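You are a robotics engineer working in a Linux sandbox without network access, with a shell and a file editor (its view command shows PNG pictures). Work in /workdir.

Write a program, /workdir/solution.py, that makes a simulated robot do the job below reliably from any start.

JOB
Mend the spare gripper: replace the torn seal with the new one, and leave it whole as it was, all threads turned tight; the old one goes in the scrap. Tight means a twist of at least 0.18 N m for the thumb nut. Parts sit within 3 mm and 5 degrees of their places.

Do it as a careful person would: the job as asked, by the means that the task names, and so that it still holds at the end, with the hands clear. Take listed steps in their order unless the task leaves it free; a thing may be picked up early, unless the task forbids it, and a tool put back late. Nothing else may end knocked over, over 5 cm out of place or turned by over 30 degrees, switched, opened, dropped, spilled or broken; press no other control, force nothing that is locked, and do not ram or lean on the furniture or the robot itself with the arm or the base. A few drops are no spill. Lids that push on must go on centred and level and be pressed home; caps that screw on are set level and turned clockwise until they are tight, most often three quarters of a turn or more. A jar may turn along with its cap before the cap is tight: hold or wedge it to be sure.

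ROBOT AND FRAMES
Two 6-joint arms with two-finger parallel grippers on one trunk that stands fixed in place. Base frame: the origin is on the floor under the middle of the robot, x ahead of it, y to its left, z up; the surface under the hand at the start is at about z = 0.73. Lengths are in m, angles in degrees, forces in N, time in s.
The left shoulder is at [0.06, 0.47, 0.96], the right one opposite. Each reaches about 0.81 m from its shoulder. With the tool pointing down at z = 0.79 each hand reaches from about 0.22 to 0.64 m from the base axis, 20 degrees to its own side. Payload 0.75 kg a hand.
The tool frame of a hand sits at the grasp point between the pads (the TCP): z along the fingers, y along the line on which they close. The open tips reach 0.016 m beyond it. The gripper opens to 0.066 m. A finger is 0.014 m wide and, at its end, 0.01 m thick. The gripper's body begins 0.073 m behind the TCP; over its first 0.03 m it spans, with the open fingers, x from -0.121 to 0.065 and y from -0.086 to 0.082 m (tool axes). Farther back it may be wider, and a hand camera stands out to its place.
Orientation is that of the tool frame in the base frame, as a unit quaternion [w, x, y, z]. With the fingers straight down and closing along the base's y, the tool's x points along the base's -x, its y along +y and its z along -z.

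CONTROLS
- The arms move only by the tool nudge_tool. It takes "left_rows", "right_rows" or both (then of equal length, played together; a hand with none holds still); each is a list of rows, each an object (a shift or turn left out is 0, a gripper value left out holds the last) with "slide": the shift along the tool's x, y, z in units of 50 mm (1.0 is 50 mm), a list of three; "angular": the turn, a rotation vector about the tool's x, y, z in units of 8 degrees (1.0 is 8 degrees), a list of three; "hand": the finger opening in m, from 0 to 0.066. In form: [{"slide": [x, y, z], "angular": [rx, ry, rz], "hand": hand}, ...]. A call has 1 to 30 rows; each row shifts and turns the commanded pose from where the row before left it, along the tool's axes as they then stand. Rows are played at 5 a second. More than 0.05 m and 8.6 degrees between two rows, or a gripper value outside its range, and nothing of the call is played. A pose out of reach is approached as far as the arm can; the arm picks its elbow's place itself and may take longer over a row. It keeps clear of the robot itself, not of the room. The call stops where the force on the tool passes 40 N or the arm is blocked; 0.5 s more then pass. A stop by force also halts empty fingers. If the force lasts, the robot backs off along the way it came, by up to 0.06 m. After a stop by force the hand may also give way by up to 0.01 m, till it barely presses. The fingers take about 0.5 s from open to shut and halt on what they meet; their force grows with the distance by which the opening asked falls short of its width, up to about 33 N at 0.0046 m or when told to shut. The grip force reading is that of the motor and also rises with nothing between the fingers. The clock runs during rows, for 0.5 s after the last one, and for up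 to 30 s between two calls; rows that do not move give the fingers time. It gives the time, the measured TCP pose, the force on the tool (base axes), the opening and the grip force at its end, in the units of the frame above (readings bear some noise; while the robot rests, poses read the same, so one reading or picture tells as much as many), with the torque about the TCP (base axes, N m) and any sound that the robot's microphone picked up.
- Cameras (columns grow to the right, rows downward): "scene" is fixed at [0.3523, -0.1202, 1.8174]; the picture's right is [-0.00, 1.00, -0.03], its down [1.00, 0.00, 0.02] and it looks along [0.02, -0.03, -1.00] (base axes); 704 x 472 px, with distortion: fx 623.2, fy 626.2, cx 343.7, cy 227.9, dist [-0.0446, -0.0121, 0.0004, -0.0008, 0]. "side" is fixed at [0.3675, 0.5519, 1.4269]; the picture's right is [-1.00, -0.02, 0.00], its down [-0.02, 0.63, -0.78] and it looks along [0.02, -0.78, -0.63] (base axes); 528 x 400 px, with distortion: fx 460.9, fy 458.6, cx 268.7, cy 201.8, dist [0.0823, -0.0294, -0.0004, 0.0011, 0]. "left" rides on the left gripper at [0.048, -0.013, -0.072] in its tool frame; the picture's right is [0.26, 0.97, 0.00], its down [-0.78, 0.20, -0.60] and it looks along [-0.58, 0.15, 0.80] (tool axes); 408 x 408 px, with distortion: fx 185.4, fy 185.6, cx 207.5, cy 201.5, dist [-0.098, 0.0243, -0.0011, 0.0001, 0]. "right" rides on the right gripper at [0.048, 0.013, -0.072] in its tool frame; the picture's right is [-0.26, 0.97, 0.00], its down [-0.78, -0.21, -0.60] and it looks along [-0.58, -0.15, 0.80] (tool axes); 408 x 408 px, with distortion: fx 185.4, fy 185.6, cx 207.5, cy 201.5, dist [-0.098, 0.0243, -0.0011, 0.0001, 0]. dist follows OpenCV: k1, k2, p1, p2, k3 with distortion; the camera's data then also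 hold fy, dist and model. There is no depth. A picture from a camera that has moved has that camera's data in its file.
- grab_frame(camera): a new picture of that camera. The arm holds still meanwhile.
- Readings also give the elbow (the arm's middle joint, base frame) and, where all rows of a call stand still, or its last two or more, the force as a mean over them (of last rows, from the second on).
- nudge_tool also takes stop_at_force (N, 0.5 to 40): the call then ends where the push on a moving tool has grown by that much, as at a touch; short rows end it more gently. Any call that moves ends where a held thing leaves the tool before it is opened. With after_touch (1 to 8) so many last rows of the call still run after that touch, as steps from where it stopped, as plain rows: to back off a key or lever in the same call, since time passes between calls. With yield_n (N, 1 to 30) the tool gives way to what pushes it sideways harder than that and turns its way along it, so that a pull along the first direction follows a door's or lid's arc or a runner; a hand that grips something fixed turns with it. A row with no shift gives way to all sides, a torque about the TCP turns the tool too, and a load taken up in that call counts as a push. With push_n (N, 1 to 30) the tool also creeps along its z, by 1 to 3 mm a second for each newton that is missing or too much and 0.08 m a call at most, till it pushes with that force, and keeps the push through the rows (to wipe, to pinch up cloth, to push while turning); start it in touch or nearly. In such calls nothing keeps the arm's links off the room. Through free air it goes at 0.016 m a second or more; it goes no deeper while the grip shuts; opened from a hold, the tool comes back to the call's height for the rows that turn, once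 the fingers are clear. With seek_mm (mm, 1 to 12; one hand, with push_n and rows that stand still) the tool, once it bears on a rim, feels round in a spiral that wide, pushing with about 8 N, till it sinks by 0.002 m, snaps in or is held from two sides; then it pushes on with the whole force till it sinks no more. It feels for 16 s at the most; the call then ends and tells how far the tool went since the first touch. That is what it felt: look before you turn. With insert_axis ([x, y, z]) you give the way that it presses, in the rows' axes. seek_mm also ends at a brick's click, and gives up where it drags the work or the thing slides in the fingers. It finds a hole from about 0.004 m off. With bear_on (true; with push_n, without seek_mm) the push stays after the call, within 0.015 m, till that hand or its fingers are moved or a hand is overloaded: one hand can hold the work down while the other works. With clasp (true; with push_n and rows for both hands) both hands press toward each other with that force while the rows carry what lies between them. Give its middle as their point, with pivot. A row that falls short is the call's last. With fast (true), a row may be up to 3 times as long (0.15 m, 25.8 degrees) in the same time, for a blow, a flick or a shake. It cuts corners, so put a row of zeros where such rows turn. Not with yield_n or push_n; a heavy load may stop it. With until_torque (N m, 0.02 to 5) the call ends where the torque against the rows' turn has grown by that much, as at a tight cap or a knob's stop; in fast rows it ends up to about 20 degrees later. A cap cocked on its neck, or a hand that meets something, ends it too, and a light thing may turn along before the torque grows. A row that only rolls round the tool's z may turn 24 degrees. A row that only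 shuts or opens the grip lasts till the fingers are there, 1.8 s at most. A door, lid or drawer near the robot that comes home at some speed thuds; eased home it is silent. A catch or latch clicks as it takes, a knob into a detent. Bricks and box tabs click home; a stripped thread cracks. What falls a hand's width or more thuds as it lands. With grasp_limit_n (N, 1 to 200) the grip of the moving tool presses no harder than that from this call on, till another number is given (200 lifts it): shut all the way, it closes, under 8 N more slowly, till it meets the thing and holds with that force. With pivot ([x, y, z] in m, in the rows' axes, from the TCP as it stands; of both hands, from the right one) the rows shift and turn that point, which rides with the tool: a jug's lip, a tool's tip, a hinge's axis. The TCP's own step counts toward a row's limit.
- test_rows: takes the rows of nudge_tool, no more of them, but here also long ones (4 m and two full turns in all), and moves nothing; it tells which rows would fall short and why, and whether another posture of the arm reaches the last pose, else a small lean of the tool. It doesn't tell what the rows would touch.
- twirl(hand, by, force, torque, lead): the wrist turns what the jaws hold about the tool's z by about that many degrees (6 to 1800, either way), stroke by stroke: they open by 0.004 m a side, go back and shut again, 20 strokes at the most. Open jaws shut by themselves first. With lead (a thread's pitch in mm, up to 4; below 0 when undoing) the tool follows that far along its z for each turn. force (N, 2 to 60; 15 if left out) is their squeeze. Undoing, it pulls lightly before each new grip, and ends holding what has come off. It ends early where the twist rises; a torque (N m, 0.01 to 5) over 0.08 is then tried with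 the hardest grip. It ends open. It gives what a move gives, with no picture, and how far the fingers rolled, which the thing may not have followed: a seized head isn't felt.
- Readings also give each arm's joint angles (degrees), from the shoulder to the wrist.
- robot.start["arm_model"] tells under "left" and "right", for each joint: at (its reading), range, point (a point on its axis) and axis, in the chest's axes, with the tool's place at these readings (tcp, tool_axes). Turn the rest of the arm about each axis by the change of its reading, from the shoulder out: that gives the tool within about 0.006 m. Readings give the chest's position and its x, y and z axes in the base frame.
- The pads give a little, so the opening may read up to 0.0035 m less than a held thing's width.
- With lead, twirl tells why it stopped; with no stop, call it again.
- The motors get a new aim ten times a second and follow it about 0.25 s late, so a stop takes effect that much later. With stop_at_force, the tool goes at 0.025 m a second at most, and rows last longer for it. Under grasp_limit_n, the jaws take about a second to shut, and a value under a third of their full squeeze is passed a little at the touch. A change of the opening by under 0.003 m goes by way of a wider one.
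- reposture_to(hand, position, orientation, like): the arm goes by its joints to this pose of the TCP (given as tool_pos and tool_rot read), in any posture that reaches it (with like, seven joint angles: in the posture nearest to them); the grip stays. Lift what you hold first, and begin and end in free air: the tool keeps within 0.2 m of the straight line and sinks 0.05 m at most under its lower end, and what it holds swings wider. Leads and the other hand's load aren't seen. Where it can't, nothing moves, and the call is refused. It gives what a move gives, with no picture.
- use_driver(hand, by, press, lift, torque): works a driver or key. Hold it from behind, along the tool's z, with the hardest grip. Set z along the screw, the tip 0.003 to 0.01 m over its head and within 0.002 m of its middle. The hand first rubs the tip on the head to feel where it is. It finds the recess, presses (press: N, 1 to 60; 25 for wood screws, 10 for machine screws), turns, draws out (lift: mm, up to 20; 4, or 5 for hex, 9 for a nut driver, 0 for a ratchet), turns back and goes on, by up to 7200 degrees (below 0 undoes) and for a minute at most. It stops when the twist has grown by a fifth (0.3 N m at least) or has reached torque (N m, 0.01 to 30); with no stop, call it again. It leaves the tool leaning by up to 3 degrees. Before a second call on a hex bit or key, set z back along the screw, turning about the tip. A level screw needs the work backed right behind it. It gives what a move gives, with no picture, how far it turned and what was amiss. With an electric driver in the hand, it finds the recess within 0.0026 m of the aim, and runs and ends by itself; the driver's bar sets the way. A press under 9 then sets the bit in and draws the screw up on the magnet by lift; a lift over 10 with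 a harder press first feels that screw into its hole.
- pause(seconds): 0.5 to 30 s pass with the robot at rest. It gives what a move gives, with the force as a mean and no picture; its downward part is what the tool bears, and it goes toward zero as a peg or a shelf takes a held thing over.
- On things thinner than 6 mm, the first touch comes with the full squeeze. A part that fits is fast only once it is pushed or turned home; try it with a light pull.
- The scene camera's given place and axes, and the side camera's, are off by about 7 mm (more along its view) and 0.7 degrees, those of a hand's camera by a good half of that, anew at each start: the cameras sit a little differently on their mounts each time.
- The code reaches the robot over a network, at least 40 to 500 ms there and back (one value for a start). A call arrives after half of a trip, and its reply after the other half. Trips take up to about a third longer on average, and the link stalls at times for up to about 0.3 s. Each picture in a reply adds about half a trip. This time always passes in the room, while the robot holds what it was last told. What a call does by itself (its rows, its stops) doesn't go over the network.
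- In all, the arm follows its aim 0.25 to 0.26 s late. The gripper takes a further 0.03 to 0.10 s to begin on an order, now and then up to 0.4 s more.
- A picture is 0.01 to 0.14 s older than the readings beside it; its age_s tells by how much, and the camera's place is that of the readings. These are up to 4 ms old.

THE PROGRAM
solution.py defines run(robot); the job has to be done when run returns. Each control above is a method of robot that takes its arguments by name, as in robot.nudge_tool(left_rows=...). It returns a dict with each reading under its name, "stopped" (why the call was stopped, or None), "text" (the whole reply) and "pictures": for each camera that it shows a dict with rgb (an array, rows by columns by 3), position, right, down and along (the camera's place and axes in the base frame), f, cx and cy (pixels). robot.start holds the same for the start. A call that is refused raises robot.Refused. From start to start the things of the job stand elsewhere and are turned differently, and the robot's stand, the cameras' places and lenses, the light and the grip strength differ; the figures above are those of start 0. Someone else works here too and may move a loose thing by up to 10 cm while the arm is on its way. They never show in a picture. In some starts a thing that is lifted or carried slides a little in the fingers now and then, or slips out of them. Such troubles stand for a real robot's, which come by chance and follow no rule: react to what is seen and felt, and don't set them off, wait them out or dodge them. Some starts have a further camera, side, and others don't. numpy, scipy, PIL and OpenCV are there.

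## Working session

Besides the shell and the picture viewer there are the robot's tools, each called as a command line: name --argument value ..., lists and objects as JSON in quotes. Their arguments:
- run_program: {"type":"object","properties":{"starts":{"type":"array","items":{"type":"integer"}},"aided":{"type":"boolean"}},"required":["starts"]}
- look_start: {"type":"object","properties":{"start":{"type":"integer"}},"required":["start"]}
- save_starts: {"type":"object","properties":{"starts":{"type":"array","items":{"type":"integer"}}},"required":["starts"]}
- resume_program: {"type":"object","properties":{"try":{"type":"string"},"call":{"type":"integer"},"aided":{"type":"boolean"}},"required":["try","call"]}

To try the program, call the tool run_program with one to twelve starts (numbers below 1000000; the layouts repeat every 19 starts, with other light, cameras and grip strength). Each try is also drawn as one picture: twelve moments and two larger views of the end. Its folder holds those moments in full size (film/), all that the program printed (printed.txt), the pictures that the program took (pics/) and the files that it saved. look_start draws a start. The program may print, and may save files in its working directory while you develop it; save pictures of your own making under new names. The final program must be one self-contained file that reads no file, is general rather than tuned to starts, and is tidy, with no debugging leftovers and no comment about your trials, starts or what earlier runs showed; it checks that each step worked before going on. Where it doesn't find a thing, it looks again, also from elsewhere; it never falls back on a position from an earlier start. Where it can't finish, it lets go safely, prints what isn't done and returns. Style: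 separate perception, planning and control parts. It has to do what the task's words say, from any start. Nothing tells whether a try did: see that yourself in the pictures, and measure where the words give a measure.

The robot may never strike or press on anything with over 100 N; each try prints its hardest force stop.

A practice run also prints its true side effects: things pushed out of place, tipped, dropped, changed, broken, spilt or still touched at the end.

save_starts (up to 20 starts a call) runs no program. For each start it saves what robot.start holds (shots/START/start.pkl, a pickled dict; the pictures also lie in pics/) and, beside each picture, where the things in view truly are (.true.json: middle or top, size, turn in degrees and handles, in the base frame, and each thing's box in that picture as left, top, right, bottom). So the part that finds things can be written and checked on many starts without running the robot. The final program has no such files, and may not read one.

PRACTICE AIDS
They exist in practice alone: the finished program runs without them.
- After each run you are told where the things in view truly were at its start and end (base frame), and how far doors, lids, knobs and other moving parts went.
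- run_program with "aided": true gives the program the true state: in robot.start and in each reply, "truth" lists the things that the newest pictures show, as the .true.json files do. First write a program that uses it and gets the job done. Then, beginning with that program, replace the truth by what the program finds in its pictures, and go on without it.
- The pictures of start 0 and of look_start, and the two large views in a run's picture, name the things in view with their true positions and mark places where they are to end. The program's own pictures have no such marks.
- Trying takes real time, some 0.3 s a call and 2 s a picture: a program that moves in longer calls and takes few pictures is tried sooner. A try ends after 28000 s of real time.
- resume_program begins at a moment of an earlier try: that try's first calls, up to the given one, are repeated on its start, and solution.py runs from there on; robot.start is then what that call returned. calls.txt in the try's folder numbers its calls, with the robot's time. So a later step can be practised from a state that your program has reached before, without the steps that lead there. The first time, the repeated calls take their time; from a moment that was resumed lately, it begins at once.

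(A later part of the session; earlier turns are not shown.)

```bash
cd /workdir; cat build.sh; wc -l src/*; ls runs | tail -5
```

```text
#!/bin/bash
# usage: build.sh main.py [...]  (dev)   |  build.sh final
cd /workdir
if [ "$1" = final ]; then cat src/[a-z]_*.py > solution.py; else cat src/[a-z]_*.py devlog.py "$@" > solution.py; fi
python3 -m py_compile solution.py
    96 src/a_geometry.py
   400 src/b_vision.py
   176 src/c_models.py
    94 src/d_calibration.py
   183 src/d_world.py
   243 src/d_zeyes.py
    86 src/e_kinematics.py
   414 src/f_planning.py
   107 src/f_rake.py
   219 src/g_arm.py
   300 src/h_skills.py
   143 src/z_job.py
  2461 total
027_start26
028_start26
029_start26
030_start26
031_start19
```

```bash
cd /workdir; cat src/z_job.py; cat devlog.py
```

```text
# ----------------------------------------------------------------------------
# The job
# ----------------------------------------------------------------------------

class Job:
    """Takes the spare gripper apart, changes its seal and puts it together again."""

    ATTEMPTS = 12

    def __init__(self, robot):
        start, sides = robot.start, ("right", "left")
        chest = pose(start["chest position"], Rotation.from_matrix(np.array(start["chest axes"]).T).as_matrix())
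        linkages = {side: Linkage(start["arm_model"][side], chest) for side in sides}
        calibration = Calibration(linkages, {side: linkages[side].angles(reading_pose(start, side)) for side in sides})
        self.robot, self.bench = robot, Bench(calibration)
        self.arms = [Arm(robot, side, linkages[side], calibration) for side in sides]
        self.hands = Hands(self.bench, self.arms)
        bench = self.bench
        self.steps = [*((thing, "table") for thing in (*bench.fingers, *bench.nuts, bench.plate)), (bench.torn, "tray"),
                      *((thing, "seat") for thing in (bench.seal, bench.plate, *bench.nuts, *bench.fingers))]

    def survey(self):
        """Finds the spare gripper, calibrates both hands on it, finds the tray and the new seal and maps the table."""
        bench, hands, eyes, views = self.bench, self.hands, self.hands.eyes, []
        for arm in self.arms:
            first = View(arm, self.robot.start["pictures"][arm.side])
            arm.glide((home_of(arm), CRUISE), opening=OPEN)
            views.append(arm.look())
            arm.mount = fit_mount(arm, [first, views[-1]])
        for x, y in ((0.33, -0.15), (0.33, 0.15), (0.42, -0.2), (0.42, 0.2), (0.3, 0), (0.4, -0.4), (0.4, 0.4)):
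            arm = self.arms[y > 0]
            hands.go_home(self.arms[y <= 0])
            arm.glide((upright((x, y, TABLE + 0.33)) @ FLIP, CRUISE))
            views.append(arm.look())
            if eyes.sight_stand(views[-1]):
                break
        else:
            raise Missing("the spare gripper cannot be found")
        self.arms.sort(key=lambda arm: np.linalg.norm(arm.linkage.shoulder - bench.stand[:3, 3]))
        worker, helper = self.arms
        for arm, aside, height, yaw in ((worker, (-0.02, -0.03), 0.28, 90), (worker, (-0.02, 0.03), 0.28, -90),
                                        (helper, (0, 0), 0.3, 0), (helper, (-0.06, 0.05), 0.26, 25)):
            view = hands.look_at(arm, bench.stand[:3, 3] + (*aside, 0), height, yaw * DEG)
            if view:
                eyes.sight_stand(view)
                views.append(view)
        for thing in (bench.tray, bench.seal):
            sightings = (eyes.search(view, thing, view.camera[:3, 3], 0.35) for view in views[::-1 if thing.seat is not None else 1])
            T = next((T for T in sightings if T is not None), None)
            if T is None:
                thing.last_seen = bench.stand[:3, 3] + (0, 0.2 if thing is bench.seal else -0.2, 0)
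                hands.find(thing)
            else:
                bench.note(thing, T)
        T = bench.where(bench.seal)
        bench.note(bench.seal, upright((*T[:2, 3], bench.level + BLOCK_HIGH), yaw_of(T)))
        bench.chart(view.top(bench.level) for view in views)
        reserve_spots(bench, worker, helper)

    def arrived(self, thing, destination):
        if destination == "seat":
            return thing.seated and thing.fast
        if thing.seated:
            return False
        if destination == "tray":
            return self.bench.in_tray(thing) == 1
        return self.bench.height_of(thing) < 12 * MM and self.bench.in_tray(thing) == 0

    def advance(self, thing, destination):
        """Makes one move toward the destination."""
        hands = self.hands
        plan = plan_move(self.bench, self.arms, thing, destination)
        if plan is None:
            return self.dislodge(thing)
        if destination == "seat" and thing.seated and thing.kind is NUT:
            return hands.tighten(plan)
        hands.take(plan)
        if not plan.final:
            hands.set_down(plan.arm, plan.goal)
        elif destination == "tray":
            hands.scrap(plan.arm, plan.goal)
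        else:
            hands.fit(plan.arm, plan.goal)

    def dislodge(self, thing):
        """Makes room round a thing that cannot be taken: pulls off a finger, to push it into the open with."""
        bench = self.bench
        for finger in bench.fingers:
            if finger.seated and finger is not thing:
                self.steps.append((finger, "seat"))
                return self.advance(finger, "table")
        push = plan_push(bench, self.arms, thing)
        if not push:
            bench.lose(thing, bench.where(thing)[:3, 3])
            raise Trouble(f"there is no way to take the {thing.name}")
        self.hands.push(thing, *push)

    def bring(self, thing, destination):
        """Gets a thing to the table, into the tray or fast on its seat, in as many moves as it takes."""
        trouble = None
        for _ in range(self.ATTEMPTS):
            try:
                if trouble:
                    self.hands.recover(trouble)
                trouble = None
                for wanted in (self.bench.tray, thing):
                    if self.bench.where(wanted) is None:
                        self.hands.find(wanted)
                if self.arrived(thing, destination):
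                    return
                self.advance(thing, destination)
            except (Trouble, self.robot.Refused) as error:
                print("trying again:", error)
                trouble = error
        raise Trouble(f"the {thing.name} could not be brought to the {destination}")

    def mend(self):
        self.survey()
        while self.steps:
            self.bring(*self.steps[0])
            self.steps.pop(0)

    def withdraw(self, trouble):
        try:
            self.hands.recover(trouble)
        except (Trouble, self.robot.Refused) as error:
            print(error)
        for arm in self.arms:
            self.hands.go_home(arm)


def run(robot):
    job, trouble = Job(robot), None
    try:
        job.mend()
    except (Trouble, Missing, robot.Refused) as error:
        trouble = error
        print("stopped:", error)
    job.withdraw(trouble)
    for thing, destination in job.steps:
        print(f"not done: {thing.name} to the {destination}")


import pickle as _pickle, os as _os, time as _time, traceback as _tb
np.set_printoptions(precision=2,suppress=True,linewidth=190)
def fmt(t): return '[%s | %s]'%(' '.join('%.1f'%(x/MM) for x in t[:3]),' '.join('%.1f'%(x/DEG) for x in t[3:]))
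def fp(T): return 'None' if T is None else '(%.1f %.1f %.1f yaw %.0f tilt %.0f)'%(T[0,3]/MM,T[1,3]/MM,(T[2,3]-TABLE)/MM,yaw_of(T)/DEG,tilt_of(T)/DEG)
def ft(T):
    l,y=lean_and_yaw(T);return '(%.1f %.1f %.1f yaw %.0f lean %.0f)'%(T[0,3]/MM,T[1,3]/MM,(T[2,3]-TABLE)/MM,y/DEG,np.linalg.norm(l)/DEG)
_KINDS=('PLATE','NEW_SEAL','TORN_SEAL','NUT','FINGER','TRAY')
def _dump(obj,path,robot):
    G=globals()
    class P(_pickle.Pickler):
        def persistent_id(p,o):
            if o is robot: return ('robot',)
            if isinstance(o,type) and G.get(o.__name__) is o and o.__module__==Logged.__module__: return ('cls',o.__name__)
            if isinstance(o,Kind): return ('cls',[k for k in _KINDS if G[k] is o][0])
    with open(path,'wb') as f: P(f).dump(obj)
def _load(path,robot):
    G=globals()
    class U(_pickle.Unpickler):
        def persistent_load(u,i): return robot if i[0]=='robot' else G[i[1]]
    return U(open(path,'rb')).load()
class Logged:
    def __init__(s, robot):
        s._r = robot; s.start = robot.start; s.Refused = robot.Refused; s.log = [("start", {}, s._strip(robot.start))]; s.calls=0; s.truth=robot.start.get('truth',[]); s.time=0; s.pics=0
    @staticmethod
    def _strip(r):
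        r = dict(r)
        r["pictures"] = {c: {k: v for k, v in p.items() if k != "rgb"} for c, p in (r.get("pictures") or {}).items()}
        return r
    def __getattr__(s, name):
        def call(**kw):
            s.calls+=1; r = getattr(s._r, name)(**kw); s.time=r.get('time',s.time)
            s.log.append((name, kw, s._strip(r)))
            if name=='grab_frame': s.truth=r.get('truth',[]); s.pics+=1; s.raw=r['pictures'][kw['camera']]
            if r.get('stopped') or r.get('heard'): say('  !',r.get('stopped'),r.get('heard'))
            return r
        return call
    def note(s, kind, **kw):
        s.log.append((kind, kw, {}))
    def save(s):
        _dump(s.log,"log.pkl",s)
    def checkpoint(s,name,obj):
        _dump((s.calls,obj),'ck_%s.pkl'%name,s); say('CHECKPOINT',name)
    def restore(s,path):
        s.calls,obj=_load(path,s)
        return obj
ROBOT=None
def say(*a):
    with open('dev.txt','a') as f: print('%4d %4.0f'%(ROBOT.calls,ROBOT.time) if ROBOT else '',*a,file=f)
def _after(cls,name,f):
    old=getattr(cls,name)
    def new(self,*a,**k):
        t=_time.process_time();n=ROBOT.calls if ROBOT else 0
        r=old(self,*a,**k);f(self,r,a,k,_time.process_time()-t,(ROBOT.calls if ROBOT else 0)-n);return r
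    setattr(cls,name,new)
def _before(cls,name,f):
    old=getattr(cls,name)
    def new(self,*a,**k): f(self,a,k);return old(self,*a,**k)
    setattr(cls,name,new)
_TRUE={'finger':'gripper finger','new seal':'seal','scrap tray':'scrap tray'}
def _true(thing,T):
    if not ROBOT or T is None: return ''
    c=apply(T,thing.kind.middle);ts=[t for t in ROBOT.truth if t['name']==_TRUE.get(thing.name,thing.name) and 'centre' in t]
    if not ts: return ''
    t=min(ts,key=lambda t:np.linalg.norm(c-t['centre']));return 'true-bel %s tilt %s'%((t['centre']-c)/MM,t.get('tilt'))
_last={}
_refit=refit
def refit(*a,**k):
    _last['fit']=f=_refit(*a,**k);_last.setdefault('all',[]).append(f);return f
def _fits():
    fs=[f for f in _last.pop('all',[]) if f]
    return ' '.join('m%.2f/n%.0f'%(f.match,f.count) for f in sorted(fs,key=lambda f:-f.score)[:3])
def _note(kind,view,**kw):
    if ROBOT: ROBOT.note(kind,pic=view.number,side=view.arm.side,q=view.q,mount=view.arm.mount,width=view.width_,camera=view.camera,**kw)
def _view(s,r,a,k,dt,n): s.number=ROBOT.pics if ROBOT else 0;s.width_=s.arm.width;s.raw=a[1]
_after(View,'__init__',_view)
_sight=Eyes.sight_stand
def sight_stand(s,view,*a,**k):
    before=inv(s.bench.stand)@view.camera@inv(view.arm.mount);t=_time.process_time();r=_sight(s,view,*a,**k);f=_last.get('fit')
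    seen=inv(f.T)@inv(view.arm.mount) if f else before
    say('  stand p%d'%view.number,view.arm.side,r,_fits(),'innov',fmt(np.r_[seen[:3,3]-before[:3,3],rotvec(seen[:3,:3]@before[:3,:3].T)]),'%.1fs'%(_time.process_time()-t))
    _note('stand',view,ok=r,fit=f,on={i:(t.seated,t.fast) for i,t in enumerate(s.bench.things)},stand=s.bench.stand,held=view.arm.held and (view.arm.held.thing.name,view.arm.held.T));return r
Eyes.sight_stand=sight_stand
def _loc(s,r,a,k,dt,n):
    say('  locate p%d'%a[0].number,a[1].name,fp(r),_fits(),fmt(gap(s.bench.where(a[1]),r)) if r is not None else 'expected '+fp(s.bench.where(a[1])),_true(a[1],r if r is not None else s.bench.where(a[1])))
    _note('locate',a[0],name=a[1].name,T=r,prior=s.bench.where(a[1]))
_after(Eyes,'locate',_loc)
def _search(s,r,a,k,dt,n):
    say('  search p%d'%a[0].number,a[1].name,a[4:],fp(r),_fits(),_true(a[1],r),'%.1fs'%dt);_note('search',a[0],name=a[1].name,T=r,centre=a[2],radius=a[3])
_after(Eyes,'search',_search)
_hold=Eyes.check_hold
def check_hold(s,view):
    h=view.arm.held;T=h.T;r=_hold(s,view);say('  hold p%d'%view.number,r,_fits(),fmt(gap(T,h.T)),_true(h.thing,view.arm.tool@h.T));_note('hold',view,name=h.thing.name,T=h.T,prior=T);return r
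Eyes.check_hold=check_hold
def _settle(s,r,a,k,dt,n):
    p=a[1] if len(a)>1 else np.zeros(3)
    if n or not r: say('  settle',r,n,'miss',fmt(np.r_[apply(s.tool,p)-apply(a[0],p),rotvec(s.tool[:3,:3]@a[0][:3,:3].T)]))
_after(Arm,'settle',_settle)
def _state(tag):
    def f(s,r,a,k,dt,n): say('  '+tag,'%.1f'%(a[0]/MM),'tool',ft(s.tool),'part',fp(s.tool@s.held.T) if s.held else '','F',s.force,'w %.1f'%(s.width/MM))
    return f
for _n in ('sink','stir','grip'): _after(Arm,_n,_state(_n))
_after(Arm,'roll',lambda s,r,a,k,dt,n:say('  roll %.0f'%(a[0]/DEG),'q5 %.0f'%(s.q[5]/DEG),'twist %.3f'%s.twist,ft(s.tool),'F',s.force,'w %.1f'%(s.width/MM)) if s.width<.03 else 0)
_after(Hands,'cross',lambda s,r,a,k,dt,n:say('  went',a[0].side,ft(a[0].tool),'miss',(a[0].tool[:3,3]-a[1][:3,3])/MM,'F',a[0].force))
_before(Hands,'let_go',lambda s,a,k:say('  let go',fp(a[0].tool@a[0].held.T),'F',a[0].force))
_before(Job,'bring',lambda s,a,k:(ROBOT.checkpoint('%02d'%(12-len(s.steps)),s),say('BRING',a[0].name,a[1])))
_plan_move=plan_move
def plan_move(*a):
    t=_time.process_time();p=_plan_move(*a)
    say(' plan',*((p.arm.side,'final' if p.final else '','cost %.2f'%p.cost,'from',fp(p.place),'tool',ft(p.tool),'to',fp(p.goal),'tool',ft(p.goal@inv(p.hold.T))) if p else ('NONE',)),'%.1fs'%(_time.process_time()-t));return p
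_plan_push=plan_push
def plan_push(*a):
    t=_time.process_time();p=_plan_push(*a)
    say(' push',*((p[0].arm.side,'rake' if p[0].rake else 'jaws',fp(a[0].where(a[2])),ft(p[1]),ft(p[2])) if p else ('NONE',)),'%.1fs'%(_time.process_time()-t));return p
_run=run
_print=print
def print(*a,**k):
    if 'file' in k: return _print(*a,**k)
    _print(*a,**k);say('>>>',*a)
def main(robot): _run(robot)
def resume(robot,path):
    job=robot.restore(path)
    for arm in job.arms: arm.reply=robot.start
    Job.__init__=lambda s,robot:s.__dict__.update(job.__dict__)
    Job.survey=lambda s:0
    _run(robot)
def run(robot):
    global ROBOT
    ROBOT=robot=Logged(robot)
    try: main(robot)
    except Exception: print(_tb.format_exc())
    finally: robot.save();say('END',robot.pics,'pictures')
```

```bash
cd /workdir; ./build.sh && cat src/h_skills.py
```

```text
# ----------------------------------------------------------------------------
# Control: what the hands can do
# ----------------------------------------------------------------------------

CRUISE, CAREFUL, GENTLE = 32 * MM, 9 * MM, 5 * MM       # the tool's way in one row
SAG = 9 * MM                                             # how far a held thing may slide or droop on its way
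PRESS = 3 * MM                                           # how far a thing is aimed beyond where it comes to rest
BORNE = 9                                                # N from below, beyond which it surely has
STROKE, NUT_CLEAR = 155 * DEG, 34 * MM                   # half a stroke of the wrist; the jaws' opening between strokes
SNUG, FIRM, TIGHT = 0.12, 0.23, 0.31                     # N m beyond the wrist's own friction


class Hands:
    """Looks, takes, carries, fits and screws, with one hand over the bench at a time."""

    def __init__(self, bench, arms):
        self.bench, self.arms, self.eyes = bench, arms, Eyes(bench)
        self.headroom = 18 * MM

    def travel(self, arm, goal, opening=None, free=True):
        """Goes to a pose over whatever is in the way."""
        for other in self.arms:
            if other is not arm:
                self.go_home(other)
        self.cross(arm, goal, opening, free)

    def cross(self, arm, goal, opening=None, free=True):
        points = loaded_points(arm, max(arm.width, opening or 0))
        rise, *way = route(arm, goal, Terrain(self.bench), points, self.headroom + (SAG if arm.held else 0))
        if arm.glide((rise, CAREFUL), *((T, CRUISE) for T in way), (goal, CAREFUL), opening=opening, free=free):
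            self.headroom += 15 * MM
            self.bench.shun(goal[:3, 3])
            raise Trouble(f"the {arm.side} hand met something on its way")

    def go_home(self, arm):
        if np.linalg.norm(arm.tool[:3, 3] - home_of(arm)[:3, 3]) > 40 * MM:
            self.cross(arm, home_of(arm))

    def look_at(self, arm, target, height, yaw=0.0):
        """A view of a point from that high over the table, or None if the arm cannot get one."""
        T = viewpoint(arm, target, height, Terrain(self.bench), yaw)
        if T is None:
            return None
        self.travel(arm, T, None if arm.held else OPEN)
        return arm.look()

    def look_past(self, arm, T):
        """A view from beside a pose, so that the held thing does not hide what is under it."""
        self.travel(arm, min((T @ shift(y=side * 60 * MM) for side in (1, -1)), key=lambda T: T[0, 3]))
        return arm.look()

    def find(self, thing):
        """Looks for a thing round where it was last seen, from one place after another."""
        for target, height, yaw, radius in search_pattern(thing.last_seen, self.bench.stand[:3, 3]):
            arm = min([arm for arm in self.arms if arm.held] or self.arms,
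                      key=lambda arm: np.linalg.norm(target - arm.linkage.shoulder) + 0.1 * self.arms.index(arm))
            view = self.look_at(arm, target, height, yaw * DEG)
            for leaning in (False, True) if view else ():
                T = self.eyes.search(view, thing, target, radius, leaning)
                if T is not None:
                    return self.bench.note(thing, T)
        raise Missing(f"the {thing.name} cannot be found")

    def confirm(self, view, thing):
        if not self.eyes.verify(view, thing):
            raise Trouble(f"the {thing.name} is not where it was")

    def reach(self, plan):
        """Brings the open jaws round a thing; returns the tool's aim."""
        arm, hold, thing = plan.arm, plan.hold, plan.hold.thing
        thing.tried.append(plan.tool)
        self.travel(arm, backed(plan.tool, hover_height(hold)), hold.grasp.opening)
        self.confirm(arm.look(), thing)
        moved = gap(plan.place, self.bench.where(thing))
        if np.linalg.norm(moved[:3]) > 9 * MM or np.linalg.norm(moved[3:]) > 9 * DEG:
            raise Trouble(f"the {thing.name} lies otherwise than planned")
        T = plan.place @ step(moved) @ inv(plan.place) @ plan.tool
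        above = backed(T, hover_height(hold) - 22 * MM)
        arm.glide((above, CAREFUL))
        arm.settle(above, across=1.8 * MM, height=5 * MM, spin=2 * DEG)
        stopped = arm.glide((T, CAREFUL), free=False)
        if not stopped:
            arm.settle(T, across=2 * MM, height=1.2 * MM, spin=3 * DEG, tries=2, free=False)
        if stopped or gap(arm.tool, T)[2] > 6.5 * MM:
            raise Trouble(f"the jaws met something on their way to the {thing.name}")
        return T

    def take(self, plan):
        arm, hold, thing = plan.arm, plan.hold, plan.hold.thing
        T = self.reach(plan)
        if thing.kind is NUT and thing.seated:
            self.unscrew(arm, thing)
            hold.T = shift(z=arm.tool[2, 3] - self.bench.where(thing)[2, 3] - hold.T[2, 3]) @ hold.T
        elif abs(arm.grip(0) - hold.grasp.width) < 3 * MM:
            hold.T = shift(*gap(arm.tool, T)[:3] * (1, 0, 1)) @ hold.T
        else:
            raise Trouble(f"the jaws did not close well on the {thing.name}")
        arm.held, thing.tried = hold, []
        self.bench.lose(thing, arm.tool[:3, 3])
        move = way_out(arm, self.bench)
        if move is not None:
            raised = shift(z=7 * MM) @ arm.tool
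            arm.glide((raised, GENTLE), (move @ raised, GENTLE), free=False)

    def let_go(self, arm):
        """Opens the jaws without first easing off, backs away and looks at what was left there; returns that view."""
        hold, thing = arm.held, arm.held.thing
        self.bench.note(thing, tidied(thing.kind, arm.tool @ hold.T))
        arm.held = None
        arm.grip(hold.grasp.release)
        arm.glide((backed(arm.tool, hover_height(hold)), CAREFUL))
        view = arm.look()
        self.confirm(view, thing)
        return view

    def set_down(self, arm, goal):
        T = goal @ inv(arm.held.T)
        self.travel(arm, shift(z=14 * MM) @ T)
        for height in (PRESS / 2, -PRESS):
            if arm.glide((shift(z=height) @ T, GENTLE), free=False) or arm.force[2] > BORNE:
                break
        return self.let_go(arm)

    def scrap(self, arm, goal):
        """Lays the held thing into the tray, after a look past it to see that the tray is still there."""
        bench, hold = self.bench, arm.held
        view = self.look_past(arm, shift(z=70 * MM) @ goal @ inv(hold.T))
        self.eyes.check_hold(view)
        if not self.eyes.verify(view, bench.tray):
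            self.find(bench.tray)
        goal, _ = best_goal(arm, hold, arm.tool, tray_goals(bench), Terrain(bench))
        if goal is None:
            raise Trouble(f"the {hold.thing.name} cannot go into the tray as it is held")
        self.confirm(self.set_down(arm, goal), bench.tray)

    def fit(self, arm, goal):
        """Threads the held part on to its posts or studs and lets it go on its seat."""
        hold, bench, thing = arm.held, self.bench, arm.held.thing
        seat = bench.seat_of(thing)
        seat = min((seat @ alike for alike in thing.kind.alike), key=lambda T: np.linalg.norm(gap(bench.stand @ T, goal)))
        gates = {NUT: [STUD_TOP], FINGER: [POST_TOP]}.get(thing.kind, [POST_TOP, STUD_TOP])

        def tool_at(height):
            return bench.stand @ shift(z=height - seat[2, 3]) @ seat @ inv(hold.T)

        def height():
            return (arm.tool @ hold.T)[2, 3] - bench.level

        def passes(gate, radii):
            T = arm.lifted(tool_at(gate), 3.5 * MM)
            if np.linalg.norm(gap(arm.tool, T)[:3]) > 5 * MM:
                arm.glide((T, GENTLE))
            arm.settle(T, hold.T[:3, 3], across=0.7 * MM, height=2 * MM, spin=0.5 * MM / thing.kind.radius)
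            for attempt in range(3):
                depth = height() - gate + (4 + attempt) * MM
                miss = apply(tool_at(gate), hold.T[:3, 3]) - apply(arm.tool, hold.T[:3, 3])
                arm.stir(depth, hold.T[:3, 3], miss[:2], radii[attempt]) if attempt else arm.sink(depth)
                if height() < gate - 2.5 * MM:
                    return True
            return False

        for again, radii in enumerate((mm(0, 1.5, 3), mm(0, 3, 4.5), mm(0, 3, 6))):
            if again and thing.kind.slab:
                self.eyes.sight_stand(self.look_past(arm, tool_at(gates[0] + 45 * MM)))
            self.travel(arm, tool_at(gates[0] + 22 * MM))
            view = arm.look()
            if not self.eyes.check_hold(view):
                raise Trouble(f"the {thing.name} has shifted in the jaws")
            self.eyes.sight_stand(view)
            if strain(arm, tool_at(seat[2, 3])) == np.inf or tool_at(0)[2, 2] > -np.cos(30 * DEG):
                raise Trouble(f"the {thing.name} sits too crooked in the jaws")
            if all(passes(gate, radii) for gate in gates):
                break
        else:
            raise Trouble(f"the {thing.name} does not go on")
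        arm.heard = ""
        if thing.kind is not NUT:
            for beyond in mm(5, 8, 11, 14):
                arm.glide((tool_at(seat[2, 3] - beyond), GENTLE), free=False)
                if clicked(arm) if thing.kind is FINGER else height() < seat[2, 3] + 1.5 * MM:
                    break
        self.let_go(arm)
        thing.fast = thing.seated and (thing.kind is not NUT) and (thing.kind is not FINGER or clicked(arm))

    def push(self, thing, pusher, start, end):
        """Pushes a thing along, with the jaws or with a finger that is then put back."""
        arm, rake = pusher.arm, pusher.rake
        if rake:
            planned = rake.hold.T[:3, 3]
            self.take(rake)
        self.travel(arm, backed(start, STEP_IN), None if rake else PRONGS)
        view = arm.look()
        self.confirm(view, thing)
        if rake:
            self.eyes.check_hold(view)
            start, end = (T @ shift(*planned - rake.hold.T[:3, 3]) for T in (start, end))
        stroke = end[:3, 3] - start[:3, 3]
        if arm.glide((start, GENTLE), free=False):
            raise Trouble(f"there is no room behind the {thing.name}")
        arm.settle(start, rake.hold.T[:3, 3] if rake else (0, 0, TIP_REACH), 2 * MM, tries=2, spin=3 * DEG, free=False)
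        self.bench.lose(thing, self.bench.where(thing)[:3, 3] + stroke)
        clear = shift(*-RUN_UP * unit(stroke)) @ end
        if arm.glide((end, GENTLE), free=False) or arm.glide((clear, GENTLE), (backed(end, STEP_IN), CAREFUL), free=False):
            raise Trouble(f"the {thing.name} cannot be pushed that way")
        if rake:
            self.set_down(arm, rake.goal)

    def regrip(self, arm, nut, roll):
        """Opens the jaws a little, rolls the wrist back and takes the nut again."""
        arm.relax(NUT_CLEAR)
        over = (self.bench.stand @ nut.seat)[:3, 3]
        T = arm.tool
        T[:3, 3] = *over[:2], np.clip(T[2, 3], over[2] + 20 * MM, over[2] + 24 * MM)
        arm.settle(T, across=2.5 * MM, height=1.5 * MM, tries=2, free=False)
        arm.roll(roll - arm.q[5])
        if abs(arm.grip(0) - 2 * NUT_RADIUS) > 3.5 * MM:
            raise Trouble("the jaws did not close well on the thumb nut")

    def unscrew(self, arm, nut):
        """Turns a nut back till it follows a light pull; ends with the jaws shut on it."""
        for _ in range(20):
            self.regrip(arm, nut, STROKE)
            arm.roll(-2 * STROKE)
            nut.turned -= STROKE - arm.q[5]
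            if nut.turned < -0.05 * NUT_THREAD:
                nut.fast, nut.turned, before = False, 0.0, arm.tool
                arm.sink(-8 * MM)
                if arm.tool[2, 3] - before[2, 3] > 2 * MM:
                    return arm.glide((before, GENTLE), free=False)
        raise Trouble("a thumb nut does not come off")

    def screw_down(self, arm, nut):
        """Turns a nut on till it is tight; one that binds too soon is turned back and started anew."""
        idle = []
        for _ in range(20):
            self.regrip(arm, nut, -STROKE)
            while arm.q[5] < STROKE - 15 * DEG:
                before = arm.q[5]
                stopped = arm.roll(min(STROKE - before, 200 * DEG), 8 * DEG, until_torque=SNUG)
                nut.turned += arm.q[5] - before
                if not stopped:
                    idle.append(arm.twist)
                elif self.draws_tight(arm, np.clip(np.median(idle), 0.03, 0.1) if idle else 0.1):
                    if nut.turned > 0.7 * NUT_THREAD:
                        return
                    return self.unscrew(arm, nut)
        raise Trouble("a thumb nut does not get tight")

    @staticmethod
    def draws_tight(arm, friction):
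        """Turns on in small steps; true if the twist grows to the full, or if the jaws slip round at nearly that."""
        peak = 0
        for count in range(20):
            arm.roll(3 * DEG)
            twist = arm.twist - friction
            peak = max(peak, twist)
            if twist > TIGHT or (peak > FIRM and twist < peak - SNUG):
                return True
            if arm.q[5] > STROKE + 8 * DEG or (count > 2 and twist < SNUG / 2):
                break
        return False

    def tighten(self, plan):
        arm, nut = plan.arm, plan.hold.thing
        self.reach(plan)
        self.screw_down(arm, nut)
        arm.relax(NUT_CLEAR)
        arm.glide((backed(arm.tool, hover_height(plan.hold)), CAREFUL))
        if not nut.turned:
            raise Trouble("a thumb nut did not start straight")
        nut.fast = True
        self.eyes.sight_stand(arm.look())

    def recover(self, trouble):
        """After a step that failed: puts down what is still held and backs away with open jaws."""
        for arm in self.arms:
            hold = arm.held
            if hold and not isinstance(trouble, Slipped):
                arm.relax()
                terrain, kind = Terrain(self.bench), hold.thing.kind
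                for rest in kind.rests:
                    goals = table_goals(self.bench, hold.thing, self.arms[0], arm, terrain, rest, arm.tool[:3, 3])
                    goal, _ = best_goal(arm, hold, arm.tool, goals, terrain)
                    if goal is not None:
                        return self.set_down(arm, goal)
                room = terrain.clearance(arm.tool, loaded_points(arm, arm.width))
                arm.glide((shift(z=-max(room, 0)) @ arm.tool, CAREFUL), free=False)
            if hold:
                self.bench.lose(hold.thing, arm.tool[:3, 3])
                arm.held = None
            if Terrain(self.bench).clearance(arm.tool, hand_points(arm.width)) < 15 * MM or hold:
                arm.relax(min(OPEN, max(arm.width, 20 * MM) + 10 * MM))
                arm.glide((backed(arm.tool, 40 * MM), CAREFUL), free=False)


def clicked(arm):
    """Whether a catch was heard to take, and not to come undone since."""
    return arm.heard.rfind("snap") > arm.heard.rfind("pop")
```

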